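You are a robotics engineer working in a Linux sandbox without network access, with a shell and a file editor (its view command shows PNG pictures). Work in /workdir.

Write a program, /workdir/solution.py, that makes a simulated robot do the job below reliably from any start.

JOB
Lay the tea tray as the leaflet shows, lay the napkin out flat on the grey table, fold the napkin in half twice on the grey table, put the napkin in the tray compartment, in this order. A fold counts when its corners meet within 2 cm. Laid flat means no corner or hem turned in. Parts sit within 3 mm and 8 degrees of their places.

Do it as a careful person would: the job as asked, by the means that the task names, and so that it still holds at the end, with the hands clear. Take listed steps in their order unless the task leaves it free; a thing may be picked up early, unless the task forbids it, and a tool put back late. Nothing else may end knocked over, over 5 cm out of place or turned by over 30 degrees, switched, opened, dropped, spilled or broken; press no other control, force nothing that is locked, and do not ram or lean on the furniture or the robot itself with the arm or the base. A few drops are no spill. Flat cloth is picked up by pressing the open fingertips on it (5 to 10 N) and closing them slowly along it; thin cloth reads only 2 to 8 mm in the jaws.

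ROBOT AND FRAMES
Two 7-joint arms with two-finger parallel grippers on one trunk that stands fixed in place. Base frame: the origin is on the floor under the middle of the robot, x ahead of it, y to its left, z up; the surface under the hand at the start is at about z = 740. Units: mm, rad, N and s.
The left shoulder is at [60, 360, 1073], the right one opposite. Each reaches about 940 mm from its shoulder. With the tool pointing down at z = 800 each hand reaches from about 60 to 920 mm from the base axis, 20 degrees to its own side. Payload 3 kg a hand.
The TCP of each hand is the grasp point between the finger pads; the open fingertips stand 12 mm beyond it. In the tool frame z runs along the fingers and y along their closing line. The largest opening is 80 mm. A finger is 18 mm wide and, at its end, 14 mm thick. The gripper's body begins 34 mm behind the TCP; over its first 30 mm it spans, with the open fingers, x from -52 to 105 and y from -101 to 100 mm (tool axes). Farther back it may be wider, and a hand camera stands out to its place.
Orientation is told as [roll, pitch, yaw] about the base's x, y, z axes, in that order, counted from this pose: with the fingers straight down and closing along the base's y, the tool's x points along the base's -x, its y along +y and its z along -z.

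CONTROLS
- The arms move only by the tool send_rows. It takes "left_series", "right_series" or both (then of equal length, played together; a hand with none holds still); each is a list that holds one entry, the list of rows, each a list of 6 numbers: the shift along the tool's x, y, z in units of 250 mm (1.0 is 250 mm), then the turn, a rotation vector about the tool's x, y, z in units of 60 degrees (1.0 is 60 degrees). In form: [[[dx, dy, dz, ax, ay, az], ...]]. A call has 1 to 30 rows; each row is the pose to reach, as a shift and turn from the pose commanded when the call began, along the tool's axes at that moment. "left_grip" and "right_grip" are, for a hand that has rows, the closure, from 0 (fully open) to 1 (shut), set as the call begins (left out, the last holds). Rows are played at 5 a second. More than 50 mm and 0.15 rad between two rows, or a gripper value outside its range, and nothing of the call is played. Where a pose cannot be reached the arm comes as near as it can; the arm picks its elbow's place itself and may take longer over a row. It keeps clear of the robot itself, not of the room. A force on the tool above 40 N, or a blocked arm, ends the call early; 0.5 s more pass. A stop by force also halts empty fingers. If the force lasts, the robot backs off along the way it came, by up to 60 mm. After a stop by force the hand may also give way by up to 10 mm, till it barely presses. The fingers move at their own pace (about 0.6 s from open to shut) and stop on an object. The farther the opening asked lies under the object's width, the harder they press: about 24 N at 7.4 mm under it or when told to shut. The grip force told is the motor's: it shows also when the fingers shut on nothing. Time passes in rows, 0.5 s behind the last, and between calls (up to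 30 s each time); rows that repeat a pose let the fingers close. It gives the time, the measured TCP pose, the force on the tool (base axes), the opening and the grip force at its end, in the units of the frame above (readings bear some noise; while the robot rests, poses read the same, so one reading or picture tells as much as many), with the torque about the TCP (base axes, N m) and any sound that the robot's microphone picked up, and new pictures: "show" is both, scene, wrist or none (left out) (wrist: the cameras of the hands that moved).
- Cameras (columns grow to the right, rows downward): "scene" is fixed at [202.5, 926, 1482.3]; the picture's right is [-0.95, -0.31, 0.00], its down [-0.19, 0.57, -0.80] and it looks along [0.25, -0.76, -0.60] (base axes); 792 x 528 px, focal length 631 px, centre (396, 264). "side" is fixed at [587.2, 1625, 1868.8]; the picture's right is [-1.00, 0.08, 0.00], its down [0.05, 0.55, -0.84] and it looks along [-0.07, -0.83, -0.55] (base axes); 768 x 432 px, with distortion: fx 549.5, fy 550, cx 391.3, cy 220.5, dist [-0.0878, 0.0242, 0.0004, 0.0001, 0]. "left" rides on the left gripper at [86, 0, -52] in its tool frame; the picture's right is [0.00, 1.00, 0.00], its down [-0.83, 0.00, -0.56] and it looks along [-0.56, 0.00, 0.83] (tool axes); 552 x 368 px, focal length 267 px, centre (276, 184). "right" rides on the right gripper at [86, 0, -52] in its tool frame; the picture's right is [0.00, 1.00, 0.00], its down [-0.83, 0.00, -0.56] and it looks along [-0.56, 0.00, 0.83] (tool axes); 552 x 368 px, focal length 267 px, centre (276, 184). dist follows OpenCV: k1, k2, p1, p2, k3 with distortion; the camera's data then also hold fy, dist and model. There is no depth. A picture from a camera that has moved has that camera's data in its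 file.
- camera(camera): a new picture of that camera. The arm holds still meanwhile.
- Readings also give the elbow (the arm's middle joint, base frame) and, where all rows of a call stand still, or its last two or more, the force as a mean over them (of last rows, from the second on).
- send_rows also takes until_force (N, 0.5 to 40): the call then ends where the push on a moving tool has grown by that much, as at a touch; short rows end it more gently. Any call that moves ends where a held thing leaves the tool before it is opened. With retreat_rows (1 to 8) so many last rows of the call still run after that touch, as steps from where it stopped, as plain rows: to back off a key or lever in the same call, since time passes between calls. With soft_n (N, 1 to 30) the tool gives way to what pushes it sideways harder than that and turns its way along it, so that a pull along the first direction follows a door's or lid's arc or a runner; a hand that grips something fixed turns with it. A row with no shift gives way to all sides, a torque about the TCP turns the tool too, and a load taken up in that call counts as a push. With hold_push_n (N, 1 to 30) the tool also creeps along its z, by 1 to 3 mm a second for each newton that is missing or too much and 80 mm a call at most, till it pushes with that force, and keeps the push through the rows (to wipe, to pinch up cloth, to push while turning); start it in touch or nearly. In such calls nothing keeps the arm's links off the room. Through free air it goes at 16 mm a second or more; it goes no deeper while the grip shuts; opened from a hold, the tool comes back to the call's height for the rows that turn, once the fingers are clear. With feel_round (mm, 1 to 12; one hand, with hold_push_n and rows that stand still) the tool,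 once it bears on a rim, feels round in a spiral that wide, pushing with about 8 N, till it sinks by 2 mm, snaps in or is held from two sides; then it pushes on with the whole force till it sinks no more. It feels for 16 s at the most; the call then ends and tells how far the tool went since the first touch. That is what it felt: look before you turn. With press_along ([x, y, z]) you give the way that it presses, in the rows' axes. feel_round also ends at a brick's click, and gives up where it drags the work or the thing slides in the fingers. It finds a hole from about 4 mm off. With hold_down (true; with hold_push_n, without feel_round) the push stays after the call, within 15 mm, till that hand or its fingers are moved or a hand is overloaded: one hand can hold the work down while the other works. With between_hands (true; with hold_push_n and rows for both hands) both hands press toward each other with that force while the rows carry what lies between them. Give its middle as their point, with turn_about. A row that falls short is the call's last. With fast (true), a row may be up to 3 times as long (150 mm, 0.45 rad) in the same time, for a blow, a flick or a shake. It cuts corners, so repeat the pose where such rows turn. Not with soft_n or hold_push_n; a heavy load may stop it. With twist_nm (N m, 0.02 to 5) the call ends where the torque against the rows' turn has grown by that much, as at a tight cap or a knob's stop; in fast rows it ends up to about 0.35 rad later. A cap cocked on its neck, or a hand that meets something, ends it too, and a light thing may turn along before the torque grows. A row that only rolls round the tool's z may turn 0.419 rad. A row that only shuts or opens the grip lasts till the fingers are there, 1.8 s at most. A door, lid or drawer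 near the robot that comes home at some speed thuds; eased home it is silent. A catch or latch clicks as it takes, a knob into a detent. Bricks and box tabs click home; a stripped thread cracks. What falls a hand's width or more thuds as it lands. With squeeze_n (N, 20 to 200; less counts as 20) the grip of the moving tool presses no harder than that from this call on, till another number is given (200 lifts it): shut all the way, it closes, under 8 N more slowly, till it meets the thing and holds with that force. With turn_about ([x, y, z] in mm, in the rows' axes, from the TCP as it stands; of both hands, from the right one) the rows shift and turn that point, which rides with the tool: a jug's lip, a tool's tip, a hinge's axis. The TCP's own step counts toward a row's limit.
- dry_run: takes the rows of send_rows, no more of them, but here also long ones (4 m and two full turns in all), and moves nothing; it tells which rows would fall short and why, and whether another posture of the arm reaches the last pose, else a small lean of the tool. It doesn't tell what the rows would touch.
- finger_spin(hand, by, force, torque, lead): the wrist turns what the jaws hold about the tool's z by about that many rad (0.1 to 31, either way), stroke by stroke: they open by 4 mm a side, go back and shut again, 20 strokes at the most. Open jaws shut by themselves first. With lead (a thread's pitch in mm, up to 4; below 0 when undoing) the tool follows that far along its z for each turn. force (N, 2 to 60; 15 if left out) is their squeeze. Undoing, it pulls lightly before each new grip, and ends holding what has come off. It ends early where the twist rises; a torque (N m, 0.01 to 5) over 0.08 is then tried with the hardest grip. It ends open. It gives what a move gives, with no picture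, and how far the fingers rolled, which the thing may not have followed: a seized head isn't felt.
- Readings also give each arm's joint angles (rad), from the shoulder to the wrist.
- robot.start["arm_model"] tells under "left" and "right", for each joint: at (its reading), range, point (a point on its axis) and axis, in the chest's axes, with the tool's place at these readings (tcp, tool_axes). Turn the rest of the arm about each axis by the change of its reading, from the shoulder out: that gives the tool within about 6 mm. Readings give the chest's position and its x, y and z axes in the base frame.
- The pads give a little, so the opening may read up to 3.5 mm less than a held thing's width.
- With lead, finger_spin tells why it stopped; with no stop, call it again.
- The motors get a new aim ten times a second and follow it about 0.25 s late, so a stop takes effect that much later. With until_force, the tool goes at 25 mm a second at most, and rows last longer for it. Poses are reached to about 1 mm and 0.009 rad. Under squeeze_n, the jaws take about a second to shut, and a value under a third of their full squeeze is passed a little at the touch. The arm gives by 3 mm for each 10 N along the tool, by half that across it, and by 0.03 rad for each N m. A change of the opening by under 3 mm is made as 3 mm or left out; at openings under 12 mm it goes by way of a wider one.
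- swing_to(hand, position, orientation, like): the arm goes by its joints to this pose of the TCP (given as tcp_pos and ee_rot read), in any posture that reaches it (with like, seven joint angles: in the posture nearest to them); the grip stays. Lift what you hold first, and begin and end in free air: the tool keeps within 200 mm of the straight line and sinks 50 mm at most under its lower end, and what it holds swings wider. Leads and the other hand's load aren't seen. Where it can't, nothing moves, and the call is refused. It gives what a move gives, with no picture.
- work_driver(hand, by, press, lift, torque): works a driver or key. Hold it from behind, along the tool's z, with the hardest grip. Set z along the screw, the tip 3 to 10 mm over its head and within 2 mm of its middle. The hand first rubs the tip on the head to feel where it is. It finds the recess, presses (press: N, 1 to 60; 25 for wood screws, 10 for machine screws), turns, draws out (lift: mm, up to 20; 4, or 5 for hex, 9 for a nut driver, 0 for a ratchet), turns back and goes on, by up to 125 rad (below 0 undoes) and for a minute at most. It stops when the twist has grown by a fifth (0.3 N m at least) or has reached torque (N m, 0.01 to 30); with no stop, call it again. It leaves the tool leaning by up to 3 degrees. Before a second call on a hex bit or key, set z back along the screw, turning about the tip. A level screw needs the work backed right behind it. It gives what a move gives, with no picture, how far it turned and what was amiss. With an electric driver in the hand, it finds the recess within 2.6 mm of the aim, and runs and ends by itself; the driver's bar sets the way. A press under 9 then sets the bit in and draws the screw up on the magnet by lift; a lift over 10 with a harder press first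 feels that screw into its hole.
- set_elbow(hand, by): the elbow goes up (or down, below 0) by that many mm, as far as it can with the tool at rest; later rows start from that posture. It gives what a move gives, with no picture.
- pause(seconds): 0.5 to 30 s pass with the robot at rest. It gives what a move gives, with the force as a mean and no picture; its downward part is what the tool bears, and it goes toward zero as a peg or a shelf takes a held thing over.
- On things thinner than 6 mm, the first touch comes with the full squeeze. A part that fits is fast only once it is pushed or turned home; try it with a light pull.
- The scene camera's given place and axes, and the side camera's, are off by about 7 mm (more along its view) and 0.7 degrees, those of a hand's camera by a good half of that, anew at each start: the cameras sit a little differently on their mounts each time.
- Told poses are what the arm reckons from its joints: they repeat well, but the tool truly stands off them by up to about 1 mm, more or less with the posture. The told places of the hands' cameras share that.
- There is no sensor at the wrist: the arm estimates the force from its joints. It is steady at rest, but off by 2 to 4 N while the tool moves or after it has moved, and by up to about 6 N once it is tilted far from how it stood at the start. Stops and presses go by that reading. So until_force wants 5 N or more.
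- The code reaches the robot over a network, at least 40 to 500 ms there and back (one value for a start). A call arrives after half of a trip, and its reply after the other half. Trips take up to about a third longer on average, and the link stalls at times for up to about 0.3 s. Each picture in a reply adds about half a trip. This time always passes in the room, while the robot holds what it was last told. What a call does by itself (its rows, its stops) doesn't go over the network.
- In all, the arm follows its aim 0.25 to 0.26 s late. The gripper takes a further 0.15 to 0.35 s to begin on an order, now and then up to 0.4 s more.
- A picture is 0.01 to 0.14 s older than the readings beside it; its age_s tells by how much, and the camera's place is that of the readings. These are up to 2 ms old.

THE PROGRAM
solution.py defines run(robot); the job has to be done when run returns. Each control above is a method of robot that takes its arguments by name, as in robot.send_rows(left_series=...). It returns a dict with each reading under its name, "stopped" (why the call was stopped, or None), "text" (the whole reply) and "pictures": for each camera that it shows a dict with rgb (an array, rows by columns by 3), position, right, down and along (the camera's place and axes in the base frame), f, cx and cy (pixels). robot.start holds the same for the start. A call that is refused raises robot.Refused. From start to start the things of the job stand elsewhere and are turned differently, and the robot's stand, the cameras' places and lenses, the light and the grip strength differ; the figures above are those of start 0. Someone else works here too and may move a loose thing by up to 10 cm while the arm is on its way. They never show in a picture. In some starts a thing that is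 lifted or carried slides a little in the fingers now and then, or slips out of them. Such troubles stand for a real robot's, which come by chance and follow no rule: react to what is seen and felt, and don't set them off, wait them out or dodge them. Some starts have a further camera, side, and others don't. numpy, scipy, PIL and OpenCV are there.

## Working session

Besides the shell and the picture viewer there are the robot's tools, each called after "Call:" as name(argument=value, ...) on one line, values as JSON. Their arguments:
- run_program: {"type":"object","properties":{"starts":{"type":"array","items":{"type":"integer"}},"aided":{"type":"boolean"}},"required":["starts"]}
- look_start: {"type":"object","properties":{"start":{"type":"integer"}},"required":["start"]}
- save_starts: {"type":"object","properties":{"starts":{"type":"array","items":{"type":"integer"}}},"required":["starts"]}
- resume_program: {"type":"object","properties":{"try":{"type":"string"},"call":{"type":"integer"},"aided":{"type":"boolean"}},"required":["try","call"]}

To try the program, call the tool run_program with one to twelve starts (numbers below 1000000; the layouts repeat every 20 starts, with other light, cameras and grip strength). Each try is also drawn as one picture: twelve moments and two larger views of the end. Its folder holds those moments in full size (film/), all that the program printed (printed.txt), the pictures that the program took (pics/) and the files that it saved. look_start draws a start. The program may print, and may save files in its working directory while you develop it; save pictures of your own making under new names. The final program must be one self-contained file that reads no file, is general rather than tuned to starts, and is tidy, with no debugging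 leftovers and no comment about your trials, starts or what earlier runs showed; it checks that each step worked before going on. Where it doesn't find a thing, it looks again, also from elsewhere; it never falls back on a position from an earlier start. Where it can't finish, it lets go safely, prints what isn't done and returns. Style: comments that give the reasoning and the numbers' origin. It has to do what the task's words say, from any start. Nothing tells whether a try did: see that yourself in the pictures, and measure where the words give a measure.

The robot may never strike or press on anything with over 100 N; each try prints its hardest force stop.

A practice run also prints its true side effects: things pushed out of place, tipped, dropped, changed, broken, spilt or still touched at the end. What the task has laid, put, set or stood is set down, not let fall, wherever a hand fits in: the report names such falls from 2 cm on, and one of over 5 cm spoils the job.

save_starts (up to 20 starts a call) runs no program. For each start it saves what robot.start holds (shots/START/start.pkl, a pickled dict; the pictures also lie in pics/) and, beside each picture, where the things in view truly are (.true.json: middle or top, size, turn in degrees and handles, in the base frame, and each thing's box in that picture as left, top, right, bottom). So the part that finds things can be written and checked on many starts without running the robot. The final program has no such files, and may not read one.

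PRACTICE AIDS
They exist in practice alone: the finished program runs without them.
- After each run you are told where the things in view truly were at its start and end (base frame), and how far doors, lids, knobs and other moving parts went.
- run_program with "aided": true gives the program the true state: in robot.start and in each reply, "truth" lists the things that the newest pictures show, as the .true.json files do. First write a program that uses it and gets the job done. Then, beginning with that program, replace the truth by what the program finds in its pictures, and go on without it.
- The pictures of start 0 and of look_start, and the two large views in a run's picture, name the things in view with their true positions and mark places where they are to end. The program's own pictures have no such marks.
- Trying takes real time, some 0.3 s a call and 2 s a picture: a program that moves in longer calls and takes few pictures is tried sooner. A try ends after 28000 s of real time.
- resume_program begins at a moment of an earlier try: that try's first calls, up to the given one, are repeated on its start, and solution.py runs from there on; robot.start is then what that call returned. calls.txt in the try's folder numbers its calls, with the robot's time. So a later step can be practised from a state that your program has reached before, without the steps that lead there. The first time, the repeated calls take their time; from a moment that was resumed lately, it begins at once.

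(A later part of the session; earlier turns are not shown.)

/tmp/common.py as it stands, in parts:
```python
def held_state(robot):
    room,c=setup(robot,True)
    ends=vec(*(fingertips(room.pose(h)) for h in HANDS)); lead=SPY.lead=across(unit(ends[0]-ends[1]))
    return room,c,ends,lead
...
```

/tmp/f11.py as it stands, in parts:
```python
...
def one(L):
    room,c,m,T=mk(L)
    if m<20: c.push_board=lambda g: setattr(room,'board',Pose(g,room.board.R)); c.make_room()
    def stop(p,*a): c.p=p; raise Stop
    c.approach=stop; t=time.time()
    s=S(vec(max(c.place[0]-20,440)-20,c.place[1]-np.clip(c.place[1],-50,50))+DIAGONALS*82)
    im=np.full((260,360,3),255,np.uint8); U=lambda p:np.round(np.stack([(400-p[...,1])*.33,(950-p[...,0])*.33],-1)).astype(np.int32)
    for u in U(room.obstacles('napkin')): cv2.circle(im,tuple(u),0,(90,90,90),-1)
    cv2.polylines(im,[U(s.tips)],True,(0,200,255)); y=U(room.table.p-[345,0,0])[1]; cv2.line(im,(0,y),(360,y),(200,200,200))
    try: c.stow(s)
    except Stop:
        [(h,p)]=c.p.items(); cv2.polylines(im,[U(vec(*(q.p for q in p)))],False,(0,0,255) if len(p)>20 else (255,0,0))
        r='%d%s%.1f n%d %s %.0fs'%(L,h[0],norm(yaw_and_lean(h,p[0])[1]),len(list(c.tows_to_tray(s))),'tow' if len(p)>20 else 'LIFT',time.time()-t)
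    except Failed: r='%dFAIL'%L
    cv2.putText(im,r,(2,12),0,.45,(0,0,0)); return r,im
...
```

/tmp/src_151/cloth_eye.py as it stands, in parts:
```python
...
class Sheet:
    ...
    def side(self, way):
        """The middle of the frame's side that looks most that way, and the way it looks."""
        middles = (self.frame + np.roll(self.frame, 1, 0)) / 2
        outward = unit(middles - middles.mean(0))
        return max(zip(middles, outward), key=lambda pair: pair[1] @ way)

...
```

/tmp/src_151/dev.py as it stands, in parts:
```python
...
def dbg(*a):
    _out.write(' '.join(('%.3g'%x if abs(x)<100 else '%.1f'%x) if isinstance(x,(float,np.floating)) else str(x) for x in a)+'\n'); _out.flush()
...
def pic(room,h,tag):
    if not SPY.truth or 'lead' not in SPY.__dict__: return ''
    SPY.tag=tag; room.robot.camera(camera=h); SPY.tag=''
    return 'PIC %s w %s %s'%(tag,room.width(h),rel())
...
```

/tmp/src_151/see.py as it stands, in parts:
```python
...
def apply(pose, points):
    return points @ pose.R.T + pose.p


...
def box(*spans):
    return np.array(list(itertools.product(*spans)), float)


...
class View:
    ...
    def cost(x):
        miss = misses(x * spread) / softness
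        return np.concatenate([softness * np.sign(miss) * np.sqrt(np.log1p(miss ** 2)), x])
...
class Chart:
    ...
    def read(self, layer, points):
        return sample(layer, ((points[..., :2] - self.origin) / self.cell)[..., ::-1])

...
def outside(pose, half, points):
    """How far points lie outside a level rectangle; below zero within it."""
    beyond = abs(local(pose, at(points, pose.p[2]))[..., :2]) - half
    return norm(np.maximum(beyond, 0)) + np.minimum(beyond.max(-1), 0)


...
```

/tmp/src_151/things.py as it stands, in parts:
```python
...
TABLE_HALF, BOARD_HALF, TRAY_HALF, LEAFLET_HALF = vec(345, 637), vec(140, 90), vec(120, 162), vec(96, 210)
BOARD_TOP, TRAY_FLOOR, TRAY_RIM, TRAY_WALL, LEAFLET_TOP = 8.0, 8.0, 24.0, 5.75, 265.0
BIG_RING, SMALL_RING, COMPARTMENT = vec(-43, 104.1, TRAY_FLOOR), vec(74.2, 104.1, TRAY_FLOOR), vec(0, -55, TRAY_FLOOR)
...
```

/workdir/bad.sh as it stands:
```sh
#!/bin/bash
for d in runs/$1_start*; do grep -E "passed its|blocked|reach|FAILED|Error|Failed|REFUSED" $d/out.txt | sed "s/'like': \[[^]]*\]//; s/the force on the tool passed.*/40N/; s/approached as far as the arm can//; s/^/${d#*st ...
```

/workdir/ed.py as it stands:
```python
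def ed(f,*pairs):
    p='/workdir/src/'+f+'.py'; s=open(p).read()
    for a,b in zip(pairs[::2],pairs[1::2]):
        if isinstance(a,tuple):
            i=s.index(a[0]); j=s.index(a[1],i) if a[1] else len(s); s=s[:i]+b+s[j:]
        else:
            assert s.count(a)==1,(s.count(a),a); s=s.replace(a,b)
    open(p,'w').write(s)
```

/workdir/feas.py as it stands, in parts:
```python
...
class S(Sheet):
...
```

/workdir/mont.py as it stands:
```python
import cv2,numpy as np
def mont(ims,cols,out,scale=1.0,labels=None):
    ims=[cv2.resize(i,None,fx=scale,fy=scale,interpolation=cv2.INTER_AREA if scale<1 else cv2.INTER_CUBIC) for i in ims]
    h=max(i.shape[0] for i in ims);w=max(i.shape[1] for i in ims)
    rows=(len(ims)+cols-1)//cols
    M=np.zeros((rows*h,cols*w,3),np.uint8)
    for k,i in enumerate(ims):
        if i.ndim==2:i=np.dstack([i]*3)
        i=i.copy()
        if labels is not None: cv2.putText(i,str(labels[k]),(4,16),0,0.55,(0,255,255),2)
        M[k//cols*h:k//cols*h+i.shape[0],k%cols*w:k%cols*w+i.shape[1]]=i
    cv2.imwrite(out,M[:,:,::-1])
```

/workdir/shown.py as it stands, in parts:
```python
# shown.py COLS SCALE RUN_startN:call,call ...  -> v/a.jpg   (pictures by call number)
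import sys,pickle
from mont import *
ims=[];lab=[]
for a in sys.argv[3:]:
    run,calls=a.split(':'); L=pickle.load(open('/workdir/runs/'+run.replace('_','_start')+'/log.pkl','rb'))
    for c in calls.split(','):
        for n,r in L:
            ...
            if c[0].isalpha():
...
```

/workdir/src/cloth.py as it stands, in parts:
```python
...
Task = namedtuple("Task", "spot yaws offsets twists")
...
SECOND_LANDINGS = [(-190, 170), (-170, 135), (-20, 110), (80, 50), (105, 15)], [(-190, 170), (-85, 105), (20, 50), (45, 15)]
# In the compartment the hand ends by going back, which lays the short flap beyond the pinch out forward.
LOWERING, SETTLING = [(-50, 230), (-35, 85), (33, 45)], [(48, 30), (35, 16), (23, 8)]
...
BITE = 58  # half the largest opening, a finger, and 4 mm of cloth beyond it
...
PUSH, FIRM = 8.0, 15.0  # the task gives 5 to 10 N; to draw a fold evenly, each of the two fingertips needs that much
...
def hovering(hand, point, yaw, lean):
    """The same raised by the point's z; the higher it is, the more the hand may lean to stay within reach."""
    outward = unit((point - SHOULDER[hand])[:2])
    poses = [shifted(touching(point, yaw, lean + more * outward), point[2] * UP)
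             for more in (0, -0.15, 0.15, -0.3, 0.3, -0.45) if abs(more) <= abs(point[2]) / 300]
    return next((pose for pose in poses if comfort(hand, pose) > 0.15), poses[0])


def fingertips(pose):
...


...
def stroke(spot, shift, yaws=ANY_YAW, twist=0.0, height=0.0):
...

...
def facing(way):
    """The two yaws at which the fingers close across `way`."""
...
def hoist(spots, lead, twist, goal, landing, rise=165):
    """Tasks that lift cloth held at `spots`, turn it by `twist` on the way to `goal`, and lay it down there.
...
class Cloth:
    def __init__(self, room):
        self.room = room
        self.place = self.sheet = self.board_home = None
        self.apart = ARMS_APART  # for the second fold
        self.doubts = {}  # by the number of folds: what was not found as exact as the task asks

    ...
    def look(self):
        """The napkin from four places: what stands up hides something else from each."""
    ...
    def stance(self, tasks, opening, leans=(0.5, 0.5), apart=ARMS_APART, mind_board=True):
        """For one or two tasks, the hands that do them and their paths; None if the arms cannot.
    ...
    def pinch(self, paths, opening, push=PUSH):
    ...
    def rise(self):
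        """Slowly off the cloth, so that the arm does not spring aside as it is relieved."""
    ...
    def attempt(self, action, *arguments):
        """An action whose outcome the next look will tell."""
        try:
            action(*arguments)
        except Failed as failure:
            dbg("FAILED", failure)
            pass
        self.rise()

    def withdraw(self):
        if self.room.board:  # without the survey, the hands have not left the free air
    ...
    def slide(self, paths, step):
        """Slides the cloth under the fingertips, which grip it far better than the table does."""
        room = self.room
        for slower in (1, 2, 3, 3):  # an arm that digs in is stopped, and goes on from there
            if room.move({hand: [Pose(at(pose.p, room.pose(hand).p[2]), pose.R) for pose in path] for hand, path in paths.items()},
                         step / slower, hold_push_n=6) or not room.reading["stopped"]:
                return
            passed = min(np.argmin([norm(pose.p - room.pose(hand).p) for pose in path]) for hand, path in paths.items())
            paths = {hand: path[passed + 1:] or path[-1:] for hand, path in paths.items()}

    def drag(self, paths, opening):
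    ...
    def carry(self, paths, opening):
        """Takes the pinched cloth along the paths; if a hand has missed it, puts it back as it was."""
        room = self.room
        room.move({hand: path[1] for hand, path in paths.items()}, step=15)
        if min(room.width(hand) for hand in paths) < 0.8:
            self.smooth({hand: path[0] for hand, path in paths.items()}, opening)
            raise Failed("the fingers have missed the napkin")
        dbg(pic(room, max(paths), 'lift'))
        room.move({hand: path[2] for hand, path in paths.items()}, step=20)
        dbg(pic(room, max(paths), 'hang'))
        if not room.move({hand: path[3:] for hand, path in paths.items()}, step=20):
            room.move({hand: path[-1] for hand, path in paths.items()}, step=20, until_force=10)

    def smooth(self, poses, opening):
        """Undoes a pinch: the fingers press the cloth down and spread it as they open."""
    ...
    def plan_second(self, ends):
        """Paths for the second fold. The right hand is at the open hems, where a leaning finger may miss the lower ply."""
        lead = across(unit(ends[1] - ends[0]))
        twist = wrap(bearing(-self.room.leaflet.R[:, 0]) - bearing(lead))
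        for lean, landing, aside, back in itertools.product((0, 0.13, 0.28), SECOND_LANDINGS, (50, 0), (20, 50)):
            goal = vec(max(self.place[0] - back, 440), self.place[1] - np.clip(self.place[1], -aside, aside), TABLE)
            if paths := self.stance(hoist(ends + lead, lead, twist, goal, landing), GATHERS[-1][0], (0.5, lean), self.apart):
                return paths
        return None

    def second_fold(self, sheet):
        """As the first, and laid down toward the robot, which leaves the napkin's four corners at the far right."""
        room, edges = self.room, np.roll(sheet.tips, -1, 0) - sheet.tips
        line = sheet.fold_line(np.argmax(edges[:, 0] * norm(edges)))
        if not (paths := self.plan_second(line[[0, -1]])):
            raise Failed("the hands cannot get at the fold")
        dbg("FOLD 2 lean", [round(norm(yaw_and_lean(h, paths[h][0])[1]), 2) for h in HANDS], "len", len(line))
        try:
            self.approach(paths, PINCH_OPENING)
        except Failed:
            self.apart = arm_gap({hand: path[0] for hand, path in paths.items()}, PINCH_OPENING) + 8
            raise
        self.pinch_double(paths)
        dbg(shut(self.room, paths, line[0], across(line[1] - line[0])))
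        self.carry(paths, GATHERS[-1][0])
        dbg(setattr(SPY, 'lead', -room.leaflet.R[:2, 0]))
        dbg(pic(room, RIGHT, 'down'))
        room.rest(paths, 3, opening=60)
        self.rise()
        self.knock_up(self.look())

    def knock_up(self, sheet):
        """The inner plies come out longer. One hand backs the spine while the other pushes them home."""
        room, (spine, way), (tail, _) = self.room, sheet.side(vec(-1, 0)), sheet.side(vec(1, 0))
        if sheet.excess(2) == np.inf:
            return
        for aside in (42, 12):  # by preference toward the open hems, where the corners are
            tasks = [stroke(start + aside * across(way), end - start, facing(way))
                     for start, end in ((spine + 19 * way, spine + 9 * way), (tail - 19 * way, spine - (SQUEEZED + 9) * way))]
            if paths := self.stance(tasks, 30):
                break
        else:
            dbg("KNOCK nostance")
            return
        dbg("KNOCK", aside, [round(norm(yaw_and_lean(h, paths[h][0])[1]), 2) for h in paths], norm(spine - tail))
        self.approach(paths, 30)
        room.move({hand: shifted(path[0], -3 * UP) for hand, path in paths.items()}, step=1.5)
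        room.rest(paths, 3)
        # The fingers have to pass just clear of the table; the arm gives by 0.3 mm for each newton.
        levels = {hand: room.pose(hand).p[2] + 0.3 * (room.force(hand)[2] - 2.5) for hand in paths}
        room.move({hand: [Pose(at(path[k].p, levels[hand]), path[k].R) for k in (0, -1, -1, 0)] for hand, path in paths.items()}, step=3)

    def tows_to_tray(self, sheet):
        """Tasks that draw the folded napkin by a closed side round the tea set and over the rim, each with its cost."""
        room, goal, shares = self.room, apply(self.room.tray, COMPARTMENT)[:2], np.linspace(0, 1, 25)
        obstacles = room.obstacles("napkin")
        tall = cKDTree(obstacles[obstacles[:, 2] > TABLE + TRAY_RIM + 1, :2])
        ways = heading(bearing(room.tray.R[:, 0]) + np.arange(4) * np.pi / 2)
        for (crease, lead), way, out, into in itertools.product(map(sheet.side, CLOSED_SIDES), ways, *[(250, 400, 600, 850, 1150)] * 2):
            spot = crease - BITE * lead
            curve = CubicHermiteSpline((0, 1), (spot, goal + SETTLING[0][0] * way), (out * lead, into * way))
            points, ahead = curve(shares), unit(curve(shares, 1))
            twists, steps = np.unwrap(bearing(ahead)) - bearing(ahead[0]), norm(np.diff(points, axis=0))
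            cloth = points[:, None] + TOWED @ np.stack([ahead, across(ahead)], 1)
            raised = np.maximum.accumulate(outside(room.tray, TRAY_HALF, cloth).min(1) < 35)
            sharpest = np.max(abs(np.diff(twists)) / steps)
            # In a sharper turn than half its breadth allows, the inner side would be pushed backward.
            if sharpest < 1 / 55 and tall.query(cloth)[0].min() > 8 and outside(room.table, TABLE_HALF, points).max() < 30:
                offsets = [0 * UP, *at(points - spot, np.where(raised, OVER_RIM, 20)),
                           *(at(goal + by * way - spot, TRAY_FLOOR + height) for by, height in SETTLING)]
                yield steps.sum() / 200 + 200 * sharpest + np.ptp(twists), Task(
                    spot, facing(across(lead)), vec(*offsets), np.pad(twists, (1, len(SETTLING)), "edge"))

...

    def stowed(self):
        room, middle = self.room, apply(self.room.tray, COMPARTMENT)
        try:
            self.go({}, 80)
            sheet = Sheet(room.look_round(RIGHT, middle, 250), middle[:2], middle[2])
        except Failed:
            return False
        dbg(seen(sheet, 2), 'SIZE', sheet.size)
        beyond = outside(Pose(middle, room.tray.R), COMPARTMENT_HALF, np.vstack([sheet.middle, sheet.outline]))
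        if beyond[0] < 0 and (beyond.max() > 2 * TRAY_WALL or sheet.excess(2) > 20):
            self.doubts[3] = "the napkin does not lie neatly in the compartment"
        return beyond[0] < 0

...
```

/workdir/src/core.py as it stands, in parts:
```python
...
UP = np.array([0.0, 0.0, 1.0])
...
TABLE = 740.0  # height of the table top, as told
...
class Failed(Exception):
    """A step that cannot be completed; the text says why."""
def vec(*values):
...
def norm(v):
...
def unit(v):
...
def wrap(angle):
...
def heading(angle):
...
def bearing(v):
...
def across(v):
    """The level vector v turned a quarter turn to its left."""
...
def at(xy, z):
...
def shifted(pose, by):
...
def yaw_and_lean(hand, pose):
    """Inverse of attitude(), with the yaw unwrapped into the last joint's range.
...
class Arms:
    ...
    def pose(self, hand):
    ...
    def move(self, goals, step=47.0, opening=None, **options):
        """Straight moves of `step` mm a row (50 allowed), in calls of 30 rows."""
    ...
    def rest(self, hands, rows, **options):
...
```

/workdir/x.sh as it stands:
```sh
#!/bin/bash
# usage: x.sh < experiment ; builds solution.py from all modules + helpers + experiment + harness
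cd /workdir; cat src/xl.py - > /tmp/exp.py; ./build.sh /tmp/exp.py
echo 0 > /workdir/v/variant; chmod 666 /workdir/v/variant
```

View /workdir/v/a.jpg

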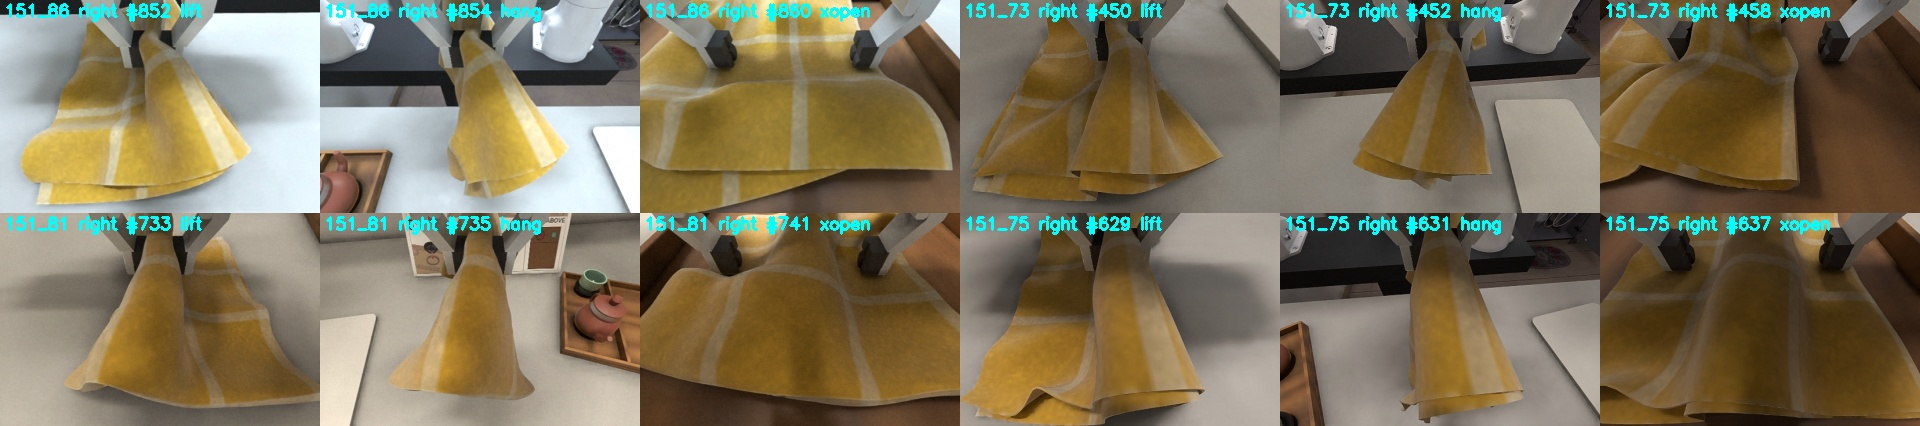

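```bash
cd /workdir && cat > /tmp/p3.py <<'EOF'
from ed import ed
ed('cloth',
'if abs(more) <= abs(point[2]) / 300]','if abs(more) <= abs(point[2]) / (110 + 400 * norm(lean))]',
('# In the compartment the hand ends','BITE = '),'''# In the compartment the hand goes back, which lays the short flap beyond the pinch out forward, and ahead again till the tail is taut.
LOWERING, SETTLING = [(-75, 230), (-60, 85), (8, 45)], [(23, 30), (10, 14), (0, 6), (23, 5)]
TOWED = box(np.linspace(-70, 25, 5), np.linspace(-82, 82, 9))  # where the towed napkin is: ahead of the hand and beside it
OVER_RIM = 52.0  # the flap ahead of the pinch then clears the rim, while the tail, 65 mm long, still trails
''',
('    def tows_to_tray(self','    def stowed(self):'),'''    def berths(self):
        """Places and ways to lie in the compartment. Headed for the tea set, the hand has to come between teapot and cup."""
        tray = self.room.tray
        return [(apply(tray, COMPARTMENT + vec(*aside, 0)), tray.R[:2, :2] @ way)
                for aside, way in (((0, 0), (1, 0)), ((0, 0), (-1, 0)), ((12, 0), (0, -1)), ((15, -6), (0, 1)))]

    def tows_to_tray(self, crease, lead):
        """Tasks that tow the folded napkin by a crease round the tea set and over the rim, each with its cost."""
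        room, spot, shares = self.room, crease - BITE * lead, np.linspace(0, 1, 25)
        obstacles = room.obstacles("napkin")
        tall = cKDTree(obstacles[obstacles[:, 2] > TABLE + TRAY_RIM + 1, :2])
        for (goal, way), out, into in itertools.product(self.berths(), *[(250, 400, 550, 700, 850, 1050)] * 2):
            settled = [goal - at(spot, TABLE) + at(by * way, height) for by, height in SETTLING]
            curve = CubicHermiteSpline((0, 1), (spot, spot + settled[0][:2]), (out * lead, into * way))
            points, ahead = curve(shares), unit(curve(shares, 1))
            twists, steps = np.unwrap(bearing(ahead)) - bearing(ahead[0]), norm(np.diff(points, axis=0))
            cloth = points[:, None] + TOWED @ np.stack([ahead, across(ahead)], 1)
            raised = np.maximum.accumulate(outside(room.tray, TRAY_HALF, cloth).min(1) < 35)
            sharpest = np.max(abs(np.diff(twists)) / steps)  # in too sharp a turn its inner side would be pushed backward
            if sharpest < 1 / 70 and tall.query(cloth)[0].min() > 8 and outside(room.table, TABLE_HALF, points).max() < 30:
                yield steps.sum() / 200 + 200 * sharpest + np.ptp(twists), Task(
                    spot, facing(across(lead)), vec(0 * UP, *at(points - spot, np.where(raised, OVER_RIM, 25)), *settled),
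                    np.pad(twists, (1, len(settled)), "edge"))

    def plan_tow(self, sides):
        """The best tow by one of these sides: the way it sets out and its paths. None if there is none."""
        tows = sorted(((cost, lead, task) for crease, lead in sides for cost, task in self.tows_to_tray(crease, lead)), key=first)
        return next(((lead, paths) for _, lead, task in tows[:30] if (paths := self.stance([task], 80, (0.13, 0.13)))), None)

    def plan_lift(self, crease, lead):
        """Paths that carry it over the tea set, hanging by a crease, and turn it least."""
        for goal, way in sorted(self.berths(), key=lambda berth: -berth[1] @ lead):
            tasks = hoist((crease - BITE * lead)[None], lead, wrap(bearing(way) - bearing(lead)), goal, LOWERING + SETTLING, LOWERING[0][1])
            if paths := self.stance(tasks, 80, (0.13, 0.13)):
                return paths
        raise Failed("no hand gets from the napkin to the compartment")

    def stow(self, sheet):
        """Hanging free, its plies fan out. So it is turned on the table and towed by its spine, wherever there is a way."""
        (crease, lead), middle = sheet.side(self.spine), sheet.frame.mean(0)
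        if tow := self.plan_tow((middle + norm(crease - middle) * way, way) for way in heading(bearing(lead) + np.arange(0, 2.5, 0.3))):
            if paths := self.stance([stroke(middle, 0 * middle, twist=wrap(bearing(tow[0]) - bearing(lead)))], 80, (0.13, 0.13)):
                dbg("SWIVEL", wrap(bearing(tow[0]) - bearing(lead)), setattr(SPY, 'lead', tow[0]))
                self.attempt(self.drag, paths, 80)
                self.spine, sheet = tow[0], self.look()
            tow = self.plan_tow([sheet.side(self.spine)])
        paths = tow[1] if tow else self.plan_lift(*sheet.side(-across(self.spine)))
        [(hand, path)] = paths.items()
        dbg("STOW", bool(tow), hand, fingertips(path[0]), fingertips(path[-1]))
        self.pinch(paths, 80, FIRM)
        self.carry(paths, 80)
        dbg(setattr(SPY, 'lead', (path[-1].R @ path[0].R.T)[:2, :2] @ SPY.lead), pic(self.room, hand, 'xdown'))
        self.smooth({hand: shifted(path[-1], -SETTLING[-1][1] * UP)}, 80)
        dbg(pic(self.room, hand, 'xopen'))

''',
'self.place = self.sheet = self.board_home = None','self.place = self.sheet = self.board_home = None\n        self.spine = None  # the way in which the second crease looks',
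'''        self.rise()
        self.knock_up(self.look())
''','''        self.rise()
        self.knock_up(self.look())
''',
'''        room, edges = self.room, np.roll(sheet.tips, -1, 0) - sheet.tips
''','''        room, edges, self.spine = self.room, np.roll(sheet.tips, -1, 0) - sheet.tips, -self.room.leaflet.R[:2, 0]
''',
'twist = wrap(bearing(-self.room.leaflet.R[:, 0]) - bearing(lead))','twist = wrap(bearing(self.spine) - bearing(lead))',
'sheet.side(vec(-1, 0)), sheet.side(vec(1, 0))','sheet.side(self.spine), sheet.side(-self.spine)',
'''            passed = min(np.argmin([norm(pose.p - room.pose(hand).p) for pose in path]) for hand, path in paths.items())
            paths = {hand: path[passed + 1:] or path[-1:] for hand, path in paths.items()}
''','''            paths = self.remainder(paths)

    def remainder(self, paths):
        passed = min(np.argmin([norm(pose.p - self.room.pose(hand).p) for pose in path]) for hand, path in paths.items())
        return {hand: path[passed + 1:] or path[-1:] for hand, path in paths.items()}
''',
'room.move({hand: path[-1] for hand, path in paths.items()}, step=20, until_force=10)','room.move(self.remainder(paths), step=20, until_force=10)')
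EOF
python3 /tmp/p3.py; python3 - <<'EOF'
s=open('/tmp/f11.py').read()
s=s.replace("c.approach=stop; t=time.time()","""c.approach=stop; t=time.time(); c.spine=vec(-1,0); globals()['SPY']=S.__new__(S)
    def att(f,p,o): [q]=p.values(); R=(q[-1].R@q[0].R.T)[:2,:2]; c.look=lambda:S((s.tips-s.middle)@R.T+s.middle)
    c.attempt=att""").replace("len(list(c.tows_to_tray(s)))","100*max(norm(yaw_and_lean(h,q)[1]) for q in p)")
open('/tmp/f11.py','w').write(s)
EOF
time python3 /tmp/f11.py; cat src/xl.py
```

```text
0l0.0 n0 tow 2s; 1r0.1 n13 tow 1s; 2r0.0 n0 tow 2s; 3r0.0 n0 tow 3s; 4r0.0 n0 tow 2s; 5r0.0 n0 tow 2s; 6r0.1 n13 tow 2s; 7r0.0 n0 LIFT 2s; 8r0.0 n0 LIFT 5s; 9r0.1 n13 tow 2s; 10l0.0 n0 tow 3s; 11r0.1 n13 tow 3s; 12r0.0 n0 tow 3s; 13r0.1 n42 tow 2s; 14l0.0 n0 tow 3s; 15r0.0 n0 LIFT 2s; 16r0.0 n0 tow 2s; 17r0.0 n0 tow 1s; 18r0.0 n0 tow 2s; 19r0.1 n13 tow 2s

import os,re,glob,json
START=int(os.getcwd().split('start')[-1]) if 'start' in os.getcwd() else 0
def setup(robot,parts=True):
    room=Room(robot)
    for f in sorted(glob.glob('/workdir/runs/*_start%d/out.txt'%START)):
        for l in open(f):
            if l.startswith('MOUNT'): room.mount[l.split()[1]]=vec(*re.search(r'\[(.*?)\]',l).group(1).split())/[1,1,1,57,57,57]
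    if len(room.mount)<2: room.mount={}; room.survey()
    else:
        for h in HANDS: dbg('MOUNT',h,room.mount[h]*[1,1,1,57,57,57])
    T=json.load(open('/workdir/truth.json'))[str(START%20)]
    P=lambda n,dy=0:Pose(at(T[n].get('centre',T[n].get('top')),740),turn(np.radians(T[n]['yaw']+dy)*UP))
    room.table=P('grey table',-90); room.tray=P('tea tray'); room.leaflet=P('leaflet',90)
    if 'white parts board' in T: room.board=P('white parts board',90)
    if parts:
        for p in SEATS:
            if parts==2: room.parts[p]=room.seat(p)
            elif _NAMES[p.name] in T: room.parts[p]=shifted(P(_NAMES[p.name]),8*UP)
    room.napkin=vec(T['napkin']['centre']); c=Cloth(room)
    c.choose_place()
    return room,c
def home(room):
    for h in HANDS: room.swing(h,LOOKOUT[h])
def variant():
    if 'm_start' in os.getcwd(): return 0
    k=int(open('/workdir/v/variant').read()); open('/workdir/v/variant','w').write(str(k+1)); dbg('VARIANT',k); return k
real	1m7.508s
user	1m48.679s
sys	0m17.037s
```

View /workdir/v/a.jpg

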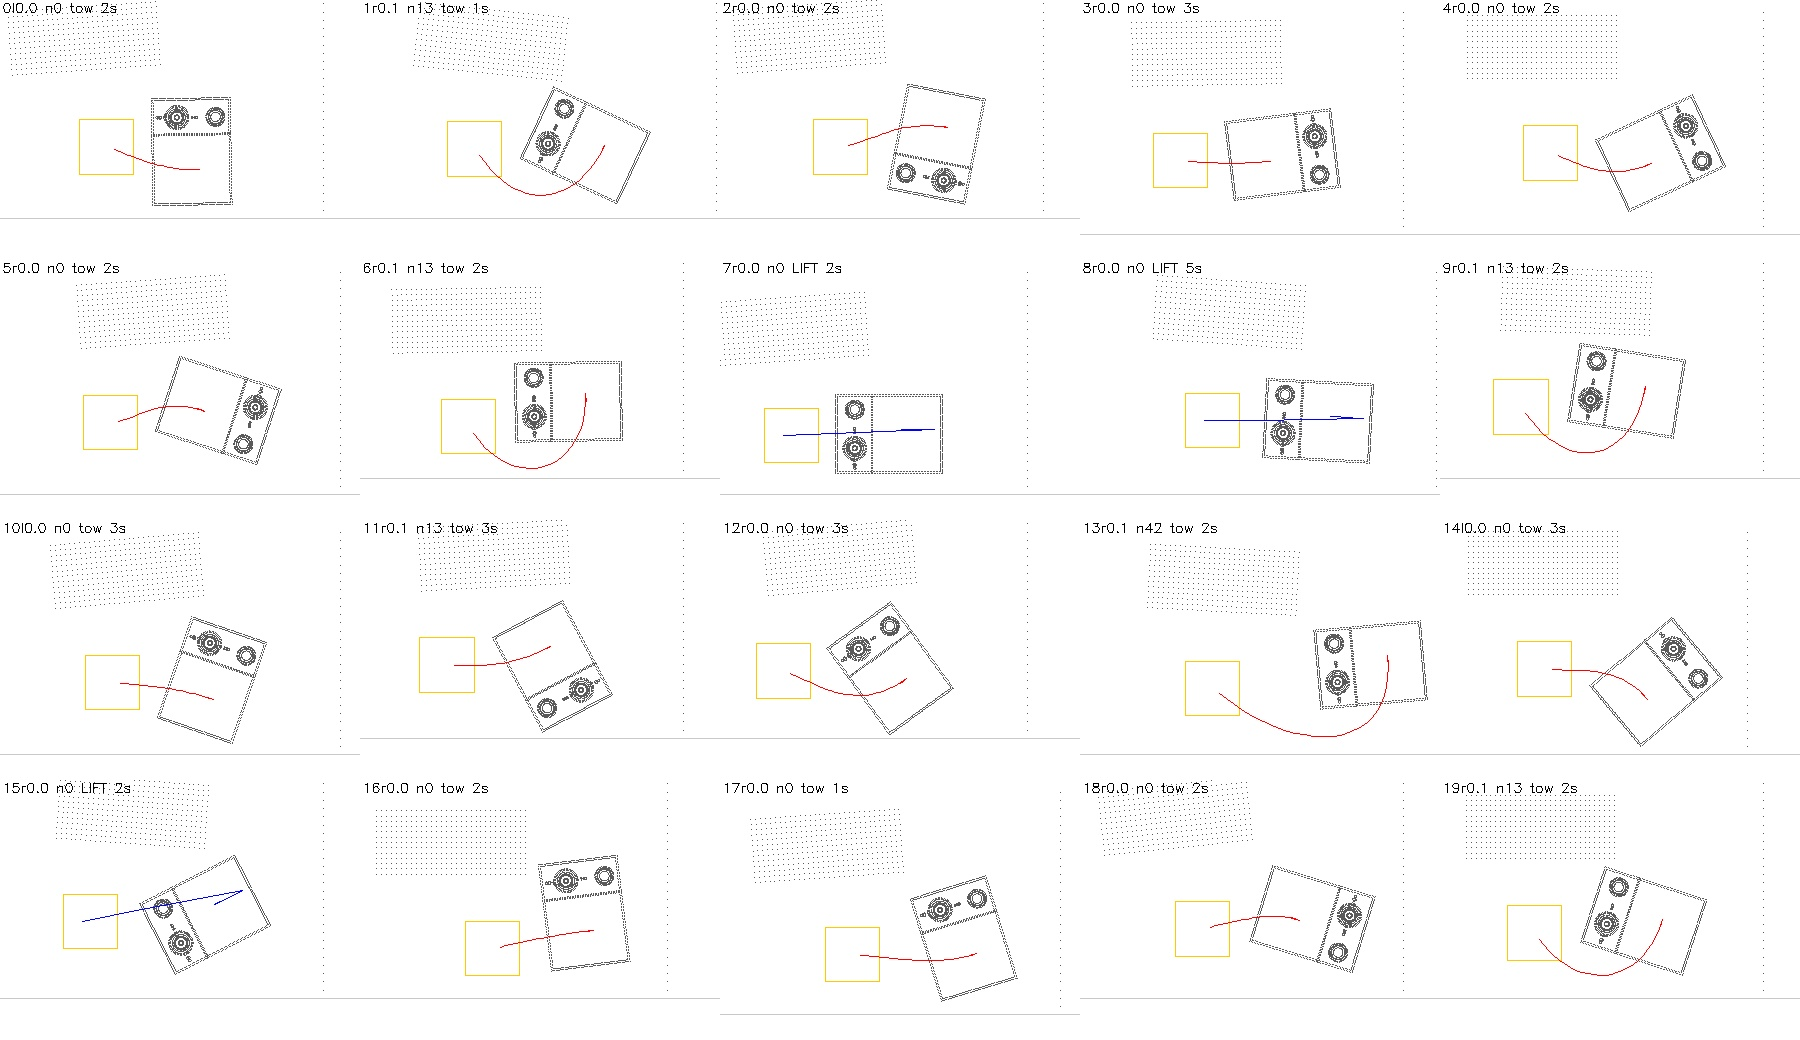

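```bash
cd /workdir; cat > /tmp/e14.py <<'EOF'
def run(robot):
    room,c,ends,lead=held_state(robot)
    room.rest(HANDS,3,opening=60); c.rise(); c.spine=lead
    c.attempt(c.stow,c.look()); c.stowed()
EOF
cat /tmp/common.py /tmp/e14.py | ./x.sh; timeout 100 python3 mock.py 150_4 2>&1 | tail -3 | cut -c1-200; cat mock.py | head -30
```

```text
2337 solution.py
calls 34 time 6 ok
# mock.py RUN_N : smoke test of solution.py with an ideal fake robot that replays the logged pictures
import sys,os,pickle,numpy as np,time
from scipy.spatial.transform import Rotation as Ro
run,n=sys.argv[1].split('_'); L=pickle.load(open(f'/workdir/runs/{run}_start{n}/log.pkl','rb'))
skip=int(sys.argv[2]) if len(sys.argv)>2 else 0
L=[l for l in L if int(l[0].split()[0][1:])>=skip]
os.makedirs('/tmp/m_start'+n,exist_ok=True); os.chdir('/tmp/m_start'+n)
D=np.diag([-1.,1,-1])
class R:
    class Refused(Exception): pass
    def __init__(s):
        s.st=dict(L[0][1]['state']); s.st={k:v for k,v in s.st.items() if 'reach' not in k}; s.st['stopped']=None; s.start=dict(s.st,truth=L[0][1]['truth']); s.i={}; s.n=0
    def out(s):
        s.n+=1
        if s.n>1500: raise SystemExit('too many calls')
        return dict(s.st,text='')
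    def camera(s,camera):
        P=[r for _,r in L if camera in r['pictures']] or [L[0][1]]; k=s.i[camera]=s.i.get(camera,-1)+1; r=P[min(k,len(P)-1)]
        return dict(pictures={camera:list(r['pictures'].values())[0]},truth=r['truth'],stopped=None)
    def swing_to(s,hand,position,orientation,like=None):
        s.st[hand+'_tcp_pos']=position; s.st[hand+'_ee_rot']=orientation; return s.out()
    def pause(s,seconds): return s.out()
    def send_rows(s,**k):
        for h in('left','right'):
            if h+'_series' in k:
                rows=np.array(k[h+'_series'][0]); assert 1<=len(rows)<=30,len(rows)
                assert np.linalg.norm(np.diff(np.vstack([np.zeros(6),rows])[:,:3],axis=0),axis=1).max()*250<=50*(3 if k.get('fast') else 1)
                M=Ro.from_euler('xyz',s.st[h+'_ee_rot']).as_matrix()@D
                s.st[h+'_tcp_pos']=(s.st[h+'_tcp_pos']+M@rows[-1,:3]*250).tolist()
                s.st[h+'_ee_rot']=Ro.from_matrix(M@Ro.from_rotvec(rows[-1,3:]*np.pi/3).as_matrix()@D).as_euler('xyz').tolist()
```

Call:
resume_program(try="129_start4", call=188, aided=true)

```text
start 4: the program ran to its end; ended at 466 s after 52 calls; force stops 0; side effects: none; picture: runs/152_start4/film.png
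truly, at the start (base frame, mm): tea tray middle [487.0, -267.0, 752.0], turned -155.0 degrees; clay teapot middle [574.0, 445.0, 779.0], turned -70.0 degrees; tea infuser middle [434.0, 510.0, 773.0], turned -89.0 degrees; teapot lid middle [435.0, 426.0, 763.0], turned -89.0 degrees; cup saucer middle [319.0, 388.0, 756.0], turned 29.0 degrees; tea cup middle [351.0, 514.0, 769.0], turned -89.0 degrees; napkin middle [508.0, 66.0, 761.0], its own corners [[414.0, 42.0, 741.0], [453.0, 141.0, 741.0], [524.0, 125.0, 743.0], [541.0, -47.0, 741.0]], 28% lying open; grey table top [585.0, 58.0, 740.0], turned 90.0 degrees; tray compartment top [464.0, -217.0, 748.0], turned -155.0 degrees; leaflet middle [809.0, 93.0, 873.0], turned -90.0 degrees
truly, at the end (base frame, mm): tea tray middle [487.0, -267.0, 752.0], turned -155.0 degrees; clay teapot middle [574.0, 445.0, 779.0], turned -70.0 degrees; tea infuser middle [434.0, 510.0, 773.0], turned -89.0 degrees; teapot lid middle [435.0, 426.0, 763.0], turned -89.0 degrees; cup saucer middle [319.0, 388.0, 756.0], turned 29.0 degrees; tea cup middle [351.0, 514.0, 769.0], turned -89.0 degrees; napkin middle [447.0, -229.0, 754.0], its own corners [[487.0, -134.0, 749.0], [491.0, -133.0, 750.0], [492.0, -127.0, 753.0], [488.0, -145.0, 748.0]], 23% lying open; grey table top [585.0, 58.0, 740.0], turned 90.0 degrees; tray compartment top [464.0, -217.0, 748.0], turned -155.0 degrees; white parts board middle [449.0, 469.0, 744.0], turned -89.0 degrees
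```

```bash
cd /workdir; grep -vE '^  #|^SEE|^MOUNT' runs/152_start4/out.txt | cut -c1-150; ./bad.sh 152; python3 shown.py 4 0.85 152_4:top1. 152_4:lift 152_4:xdown 152_4:xopen 152_4:top2.
```

```text
PLACE [528. 116.] 27.5
NAP [[601, -12, 741], [596, -12, 743], [597, -20, 746], [582, -20, 741]] 0.26 760.0 [ 5.4  8.6 15.8 20.6] 
REL back [7, 2, 3, -12] side [-4, -4, 4, 4] max 21 top 760 open 0.26

SWIVEL 0.9 None
NAP [[631, 80, 741], [629, 77, 743], [635, 71, 746], [626, 61, 741]] 0.26 760.0 [ 4.1  9.  14.4 19.6] 
REL back [6, 3, 2, -11] side [-5, -4, 4, 4] max 20 top 760 open 0.26

STOW True left [507.   48.4] [ 457.3 -238.9]
PIC lift w 4.7 REL back [6, 2, 3, -11] side [-5, -3, 0, 9] max 22 top 802 open 0.16
PIC hang w 4.7 REL back [6, 2, 3, -11] side [-6, -4, 1, 8] max 21 top 807 open 0.16
None PIC xdown w 4.7 REL back [2, 1, -3, 0] side [-3, 1, 11, -9] max 20 top 796 open 0.16
PIC xopen w 79.2 REL back [2, 1, 4, -7] side [-2, 2, 7, -6] max 18 top 771 open 0.23
NAP [[487, -134, 749], [491, -133, 750], [492, -127, 753], [488, -145, 748]] 0.23 772.0 [ 4.2  6.8 19.1 11.1] 
REL back [2, 1, 6, -9] side [-2, 2, 5, -6] max 19 top 772 open 0.23
 SIZE [173.7 174.2]
```

View /workdir/v/a.jpg

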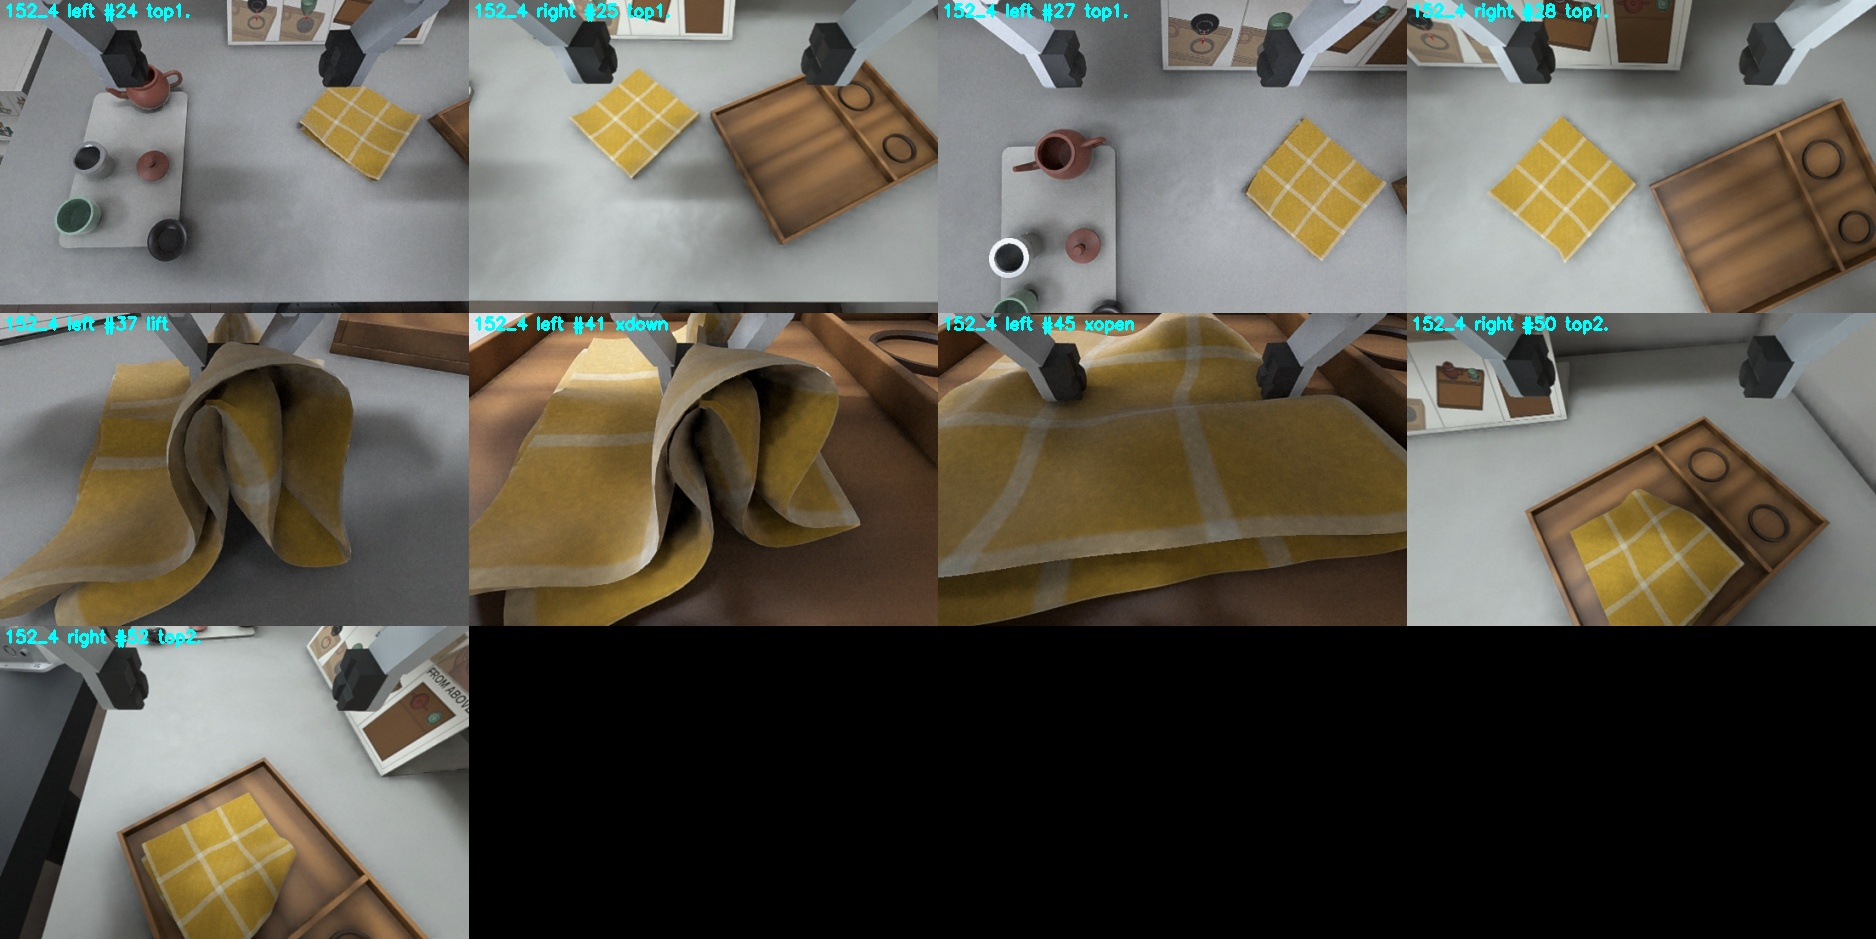

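```bash
cd /workdir && python3 - <<'EOF'
from ed import ed
ed('cloth','[(-75, 230), (-60, 85), (8, 45)], [(23, 30), (10, 14), (0, 6), (23, 5)]','[(-75, 230), (-60, 85), (0, 56)], [(42, 56), (28, 32), (12, 14), (3, 6), (25, 5)]','OVER_RIM = 52.0','OVER_RIM = 58.0')
EOF
cat > /tmp/e14.py <<'EOF'
def run(robot):
    room,c,ends,lead=held_state(robot)
    room.rest(HANDS,3,opening=60); c.rise(); c.spine=lead; B=c.berths(); c.berths=lambda:B[1:2]
    c.attempt(c.stow,c.look()); c.stowed()
EOF
cat /tmp/common.py /tmp/e14.py | ./x.sh; timeout 100 python3 mock.py 152_4 2>&1 | tail -3 | cut -c1-200; grep -E 'SWIVEL|STOW' /tmp/m_start4/out.txt
```

```text
2337 solution.py
calls 35 time 5 ok
SWIVEL 0.6 None
STOW False right [503.6  82.4] [ 486.4 -206.6]
```

```bash
cd /workdir && python3 - <<'EOF'
from ed import ed
ed('cloth',('    def plan_tow(self','    def plan_lift'),'''    def plan_tow(self, sheet, turns):
        """The best tow after the napkin is turned by one of these angles: that angle and the paths. None if there is none."""
        (crease, lead), middle = sheet.side(self.spine), sheet.frame.mean(0)
        tows = sorted(((cost, angle, task) for angle, way in zip(turns, heading(bearing(lead) + turns))
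                       for cost, task in self.tows_to_tray(middle + norm(crease - middle) * way, way)), key=first)
        return next(((angle, paths) for _, angle, task in tows[:30] if (paths := self.stance([task], 80, (0.13, 0.13)))), None)

''',('        (crease, lead), middle = sheet.side(self.spine), sheet.frame.mean(0)\n        if tow :=','        paths = tow[1] if'),
'''        if tow := self.plan_tow(sheet, np.arange(0, 2.5, 0.3)):
            if paths := self.stance([stroke(sheet.frame.mean(0), vec(0, 0), twist=tow[0])], 80, (0.13, 0.13)):
                self.spine = heading(bearing(self.spine) + tow[0])
                dbg("SWIVEL", tow[0], setattr(SPY, 'lead', self.spine))
                self.attempt(self.drag, paths, 80)
                sheet = self.look()
            tow = self.plan_tow(sheet, vec(0)) or self.plan_tow(sheet, vec(-0.1, 0.1))
'''),
EOF
cat /tmp/common.py /tmp/e14.py | ./x.sh; timeout 100 python3 mock.py 152_4 2>&1 | tail -3 | cut -c1-200; grep -E 'SWIVEL|STOW' /tmp/m_start4/out.txt
```

```text
2339 solution.py
calls 35 time 6 ok
SWIVEL 0.6 None
STOW False right [503.6  82.4] [ 486.4 -206.6]
```

Call:
resume_program(try="129_start4", call=188, aided=true)

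```text
start 4: the program ran to its end; ended at 469 s after 53 calls; force stops 0; side effects: none; picture: runs/153_start4/film.png
truly, at the start (base frame, mm): tea tray middle [487.0, -267.0, 752.0], turned -155.0 degrees; clay teapot middle [574.0, 445.0, 779.0], turned -70.0 degrees; tea infuser middle [434.0, 510.0, 773.0], turned -89.0 degrees; teapot lid middle [435.0, 426.0, 763.0], turned -89.0 degrees; cup saucer middle [319.0, 388.0, 756.0], turned 29.0 degrees; tea cup middle [351.0, 514.0, 769.0], turned -89.0 degrees; napkin middle [508.0, 66.0, 761.0], its own corners [[414.0, 42.0, 741.0], [453.0, 141.0, 741.0], [524.0, 125.0, 743.0], [541.0, -47.0, 741.0]], 28% lying open; grey table top [585.0, 58.0, 740.0], turned 90.0 degrees; tray compartment top [464.0, -217.0, 748.0], turned -155.0 degrees; leaflet middle [809.0, 93.0, 873.0], turned -90.0 degrees
truly, at the end (base frame, mm): tea tray middle [487.0, -267.0, 752.0], turned -155.0 degrees; clay teapot middle [574.0, 445.0, 779.0], turned -70.0 degrees; tea infuser middle [434.0, 510.0, 773.0], turned -89.0 degrees; teapot lid middle [435.0, 426.0, 763.0], turned -89.0 degrees; cup saucer middle [319.0, 388.0, 756.0], turned 29.0 degrees; tea cup middle [351.0, 514.0, 769.0], turned -89.0 degrees; napkin middle [472.0, -211.0, 759.0], its own corners [[412.0, -156.0, 749.0], [415.0, -158.0, 750.0], [421.0, -145.0, 750.0], [426.0, -148.0, 749.0]], 15% lying open; grey table top [585.0, 58.0, 740.0], turned 90.0 degrees; tray compartment top [464.0, -217.0, 748.0], turned -155.0 degrees; white parts board middle [449.0, 469.0, 744.0], turned -89.0 degrees
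```

```bash
cd /workdir; grep -vE '^  #|^SEE|^MOUNT|^NAP' runs/153_start4/out.txt | cut -c1-150; ./bad.sh 153; python3 shown.py 4 0.85 153_4:xdown 153_4:xopen 153_4:top2.
```

```text
PLACE [528. 116.] 27.5
REL back [7, 2, 3, -12] side [-4, -4, 4, 4] max 21 top 760 open 0.26

SWIVEL 0.6 None
REL back [6, 3, 3, -12] side [-4, -4, 4, 4] max 20 top 760 open 0.26

STOW True right [502.5  52.2] [ 486.4 -206.6]
PIC lift w 4.0 REL back [8, 4, 1, -13] side [-2, -2, -1, 5] max 23 top 794 open 0.17
PIC hang w 4.0 REL back [9, 5, -2, -12] side [-3, -3, 4, 3] max 22 top 832 open 0.13
None PIC xdown w 4.0 REL back [7, 6, -5, -8] side [-2, -4, 5, 0] max 16 top 794 open 0.11
PIC xopen w 79.9 REL back [7, 6, -5, -8] side [-1, -4, 5, 0] max 15 top 787 open 0.14
REL back [8, 6, -5, -8] side [-1, -4, 5, 0] max 16 top 788 open 0.15
 SIZE [102.6 165.5]
```

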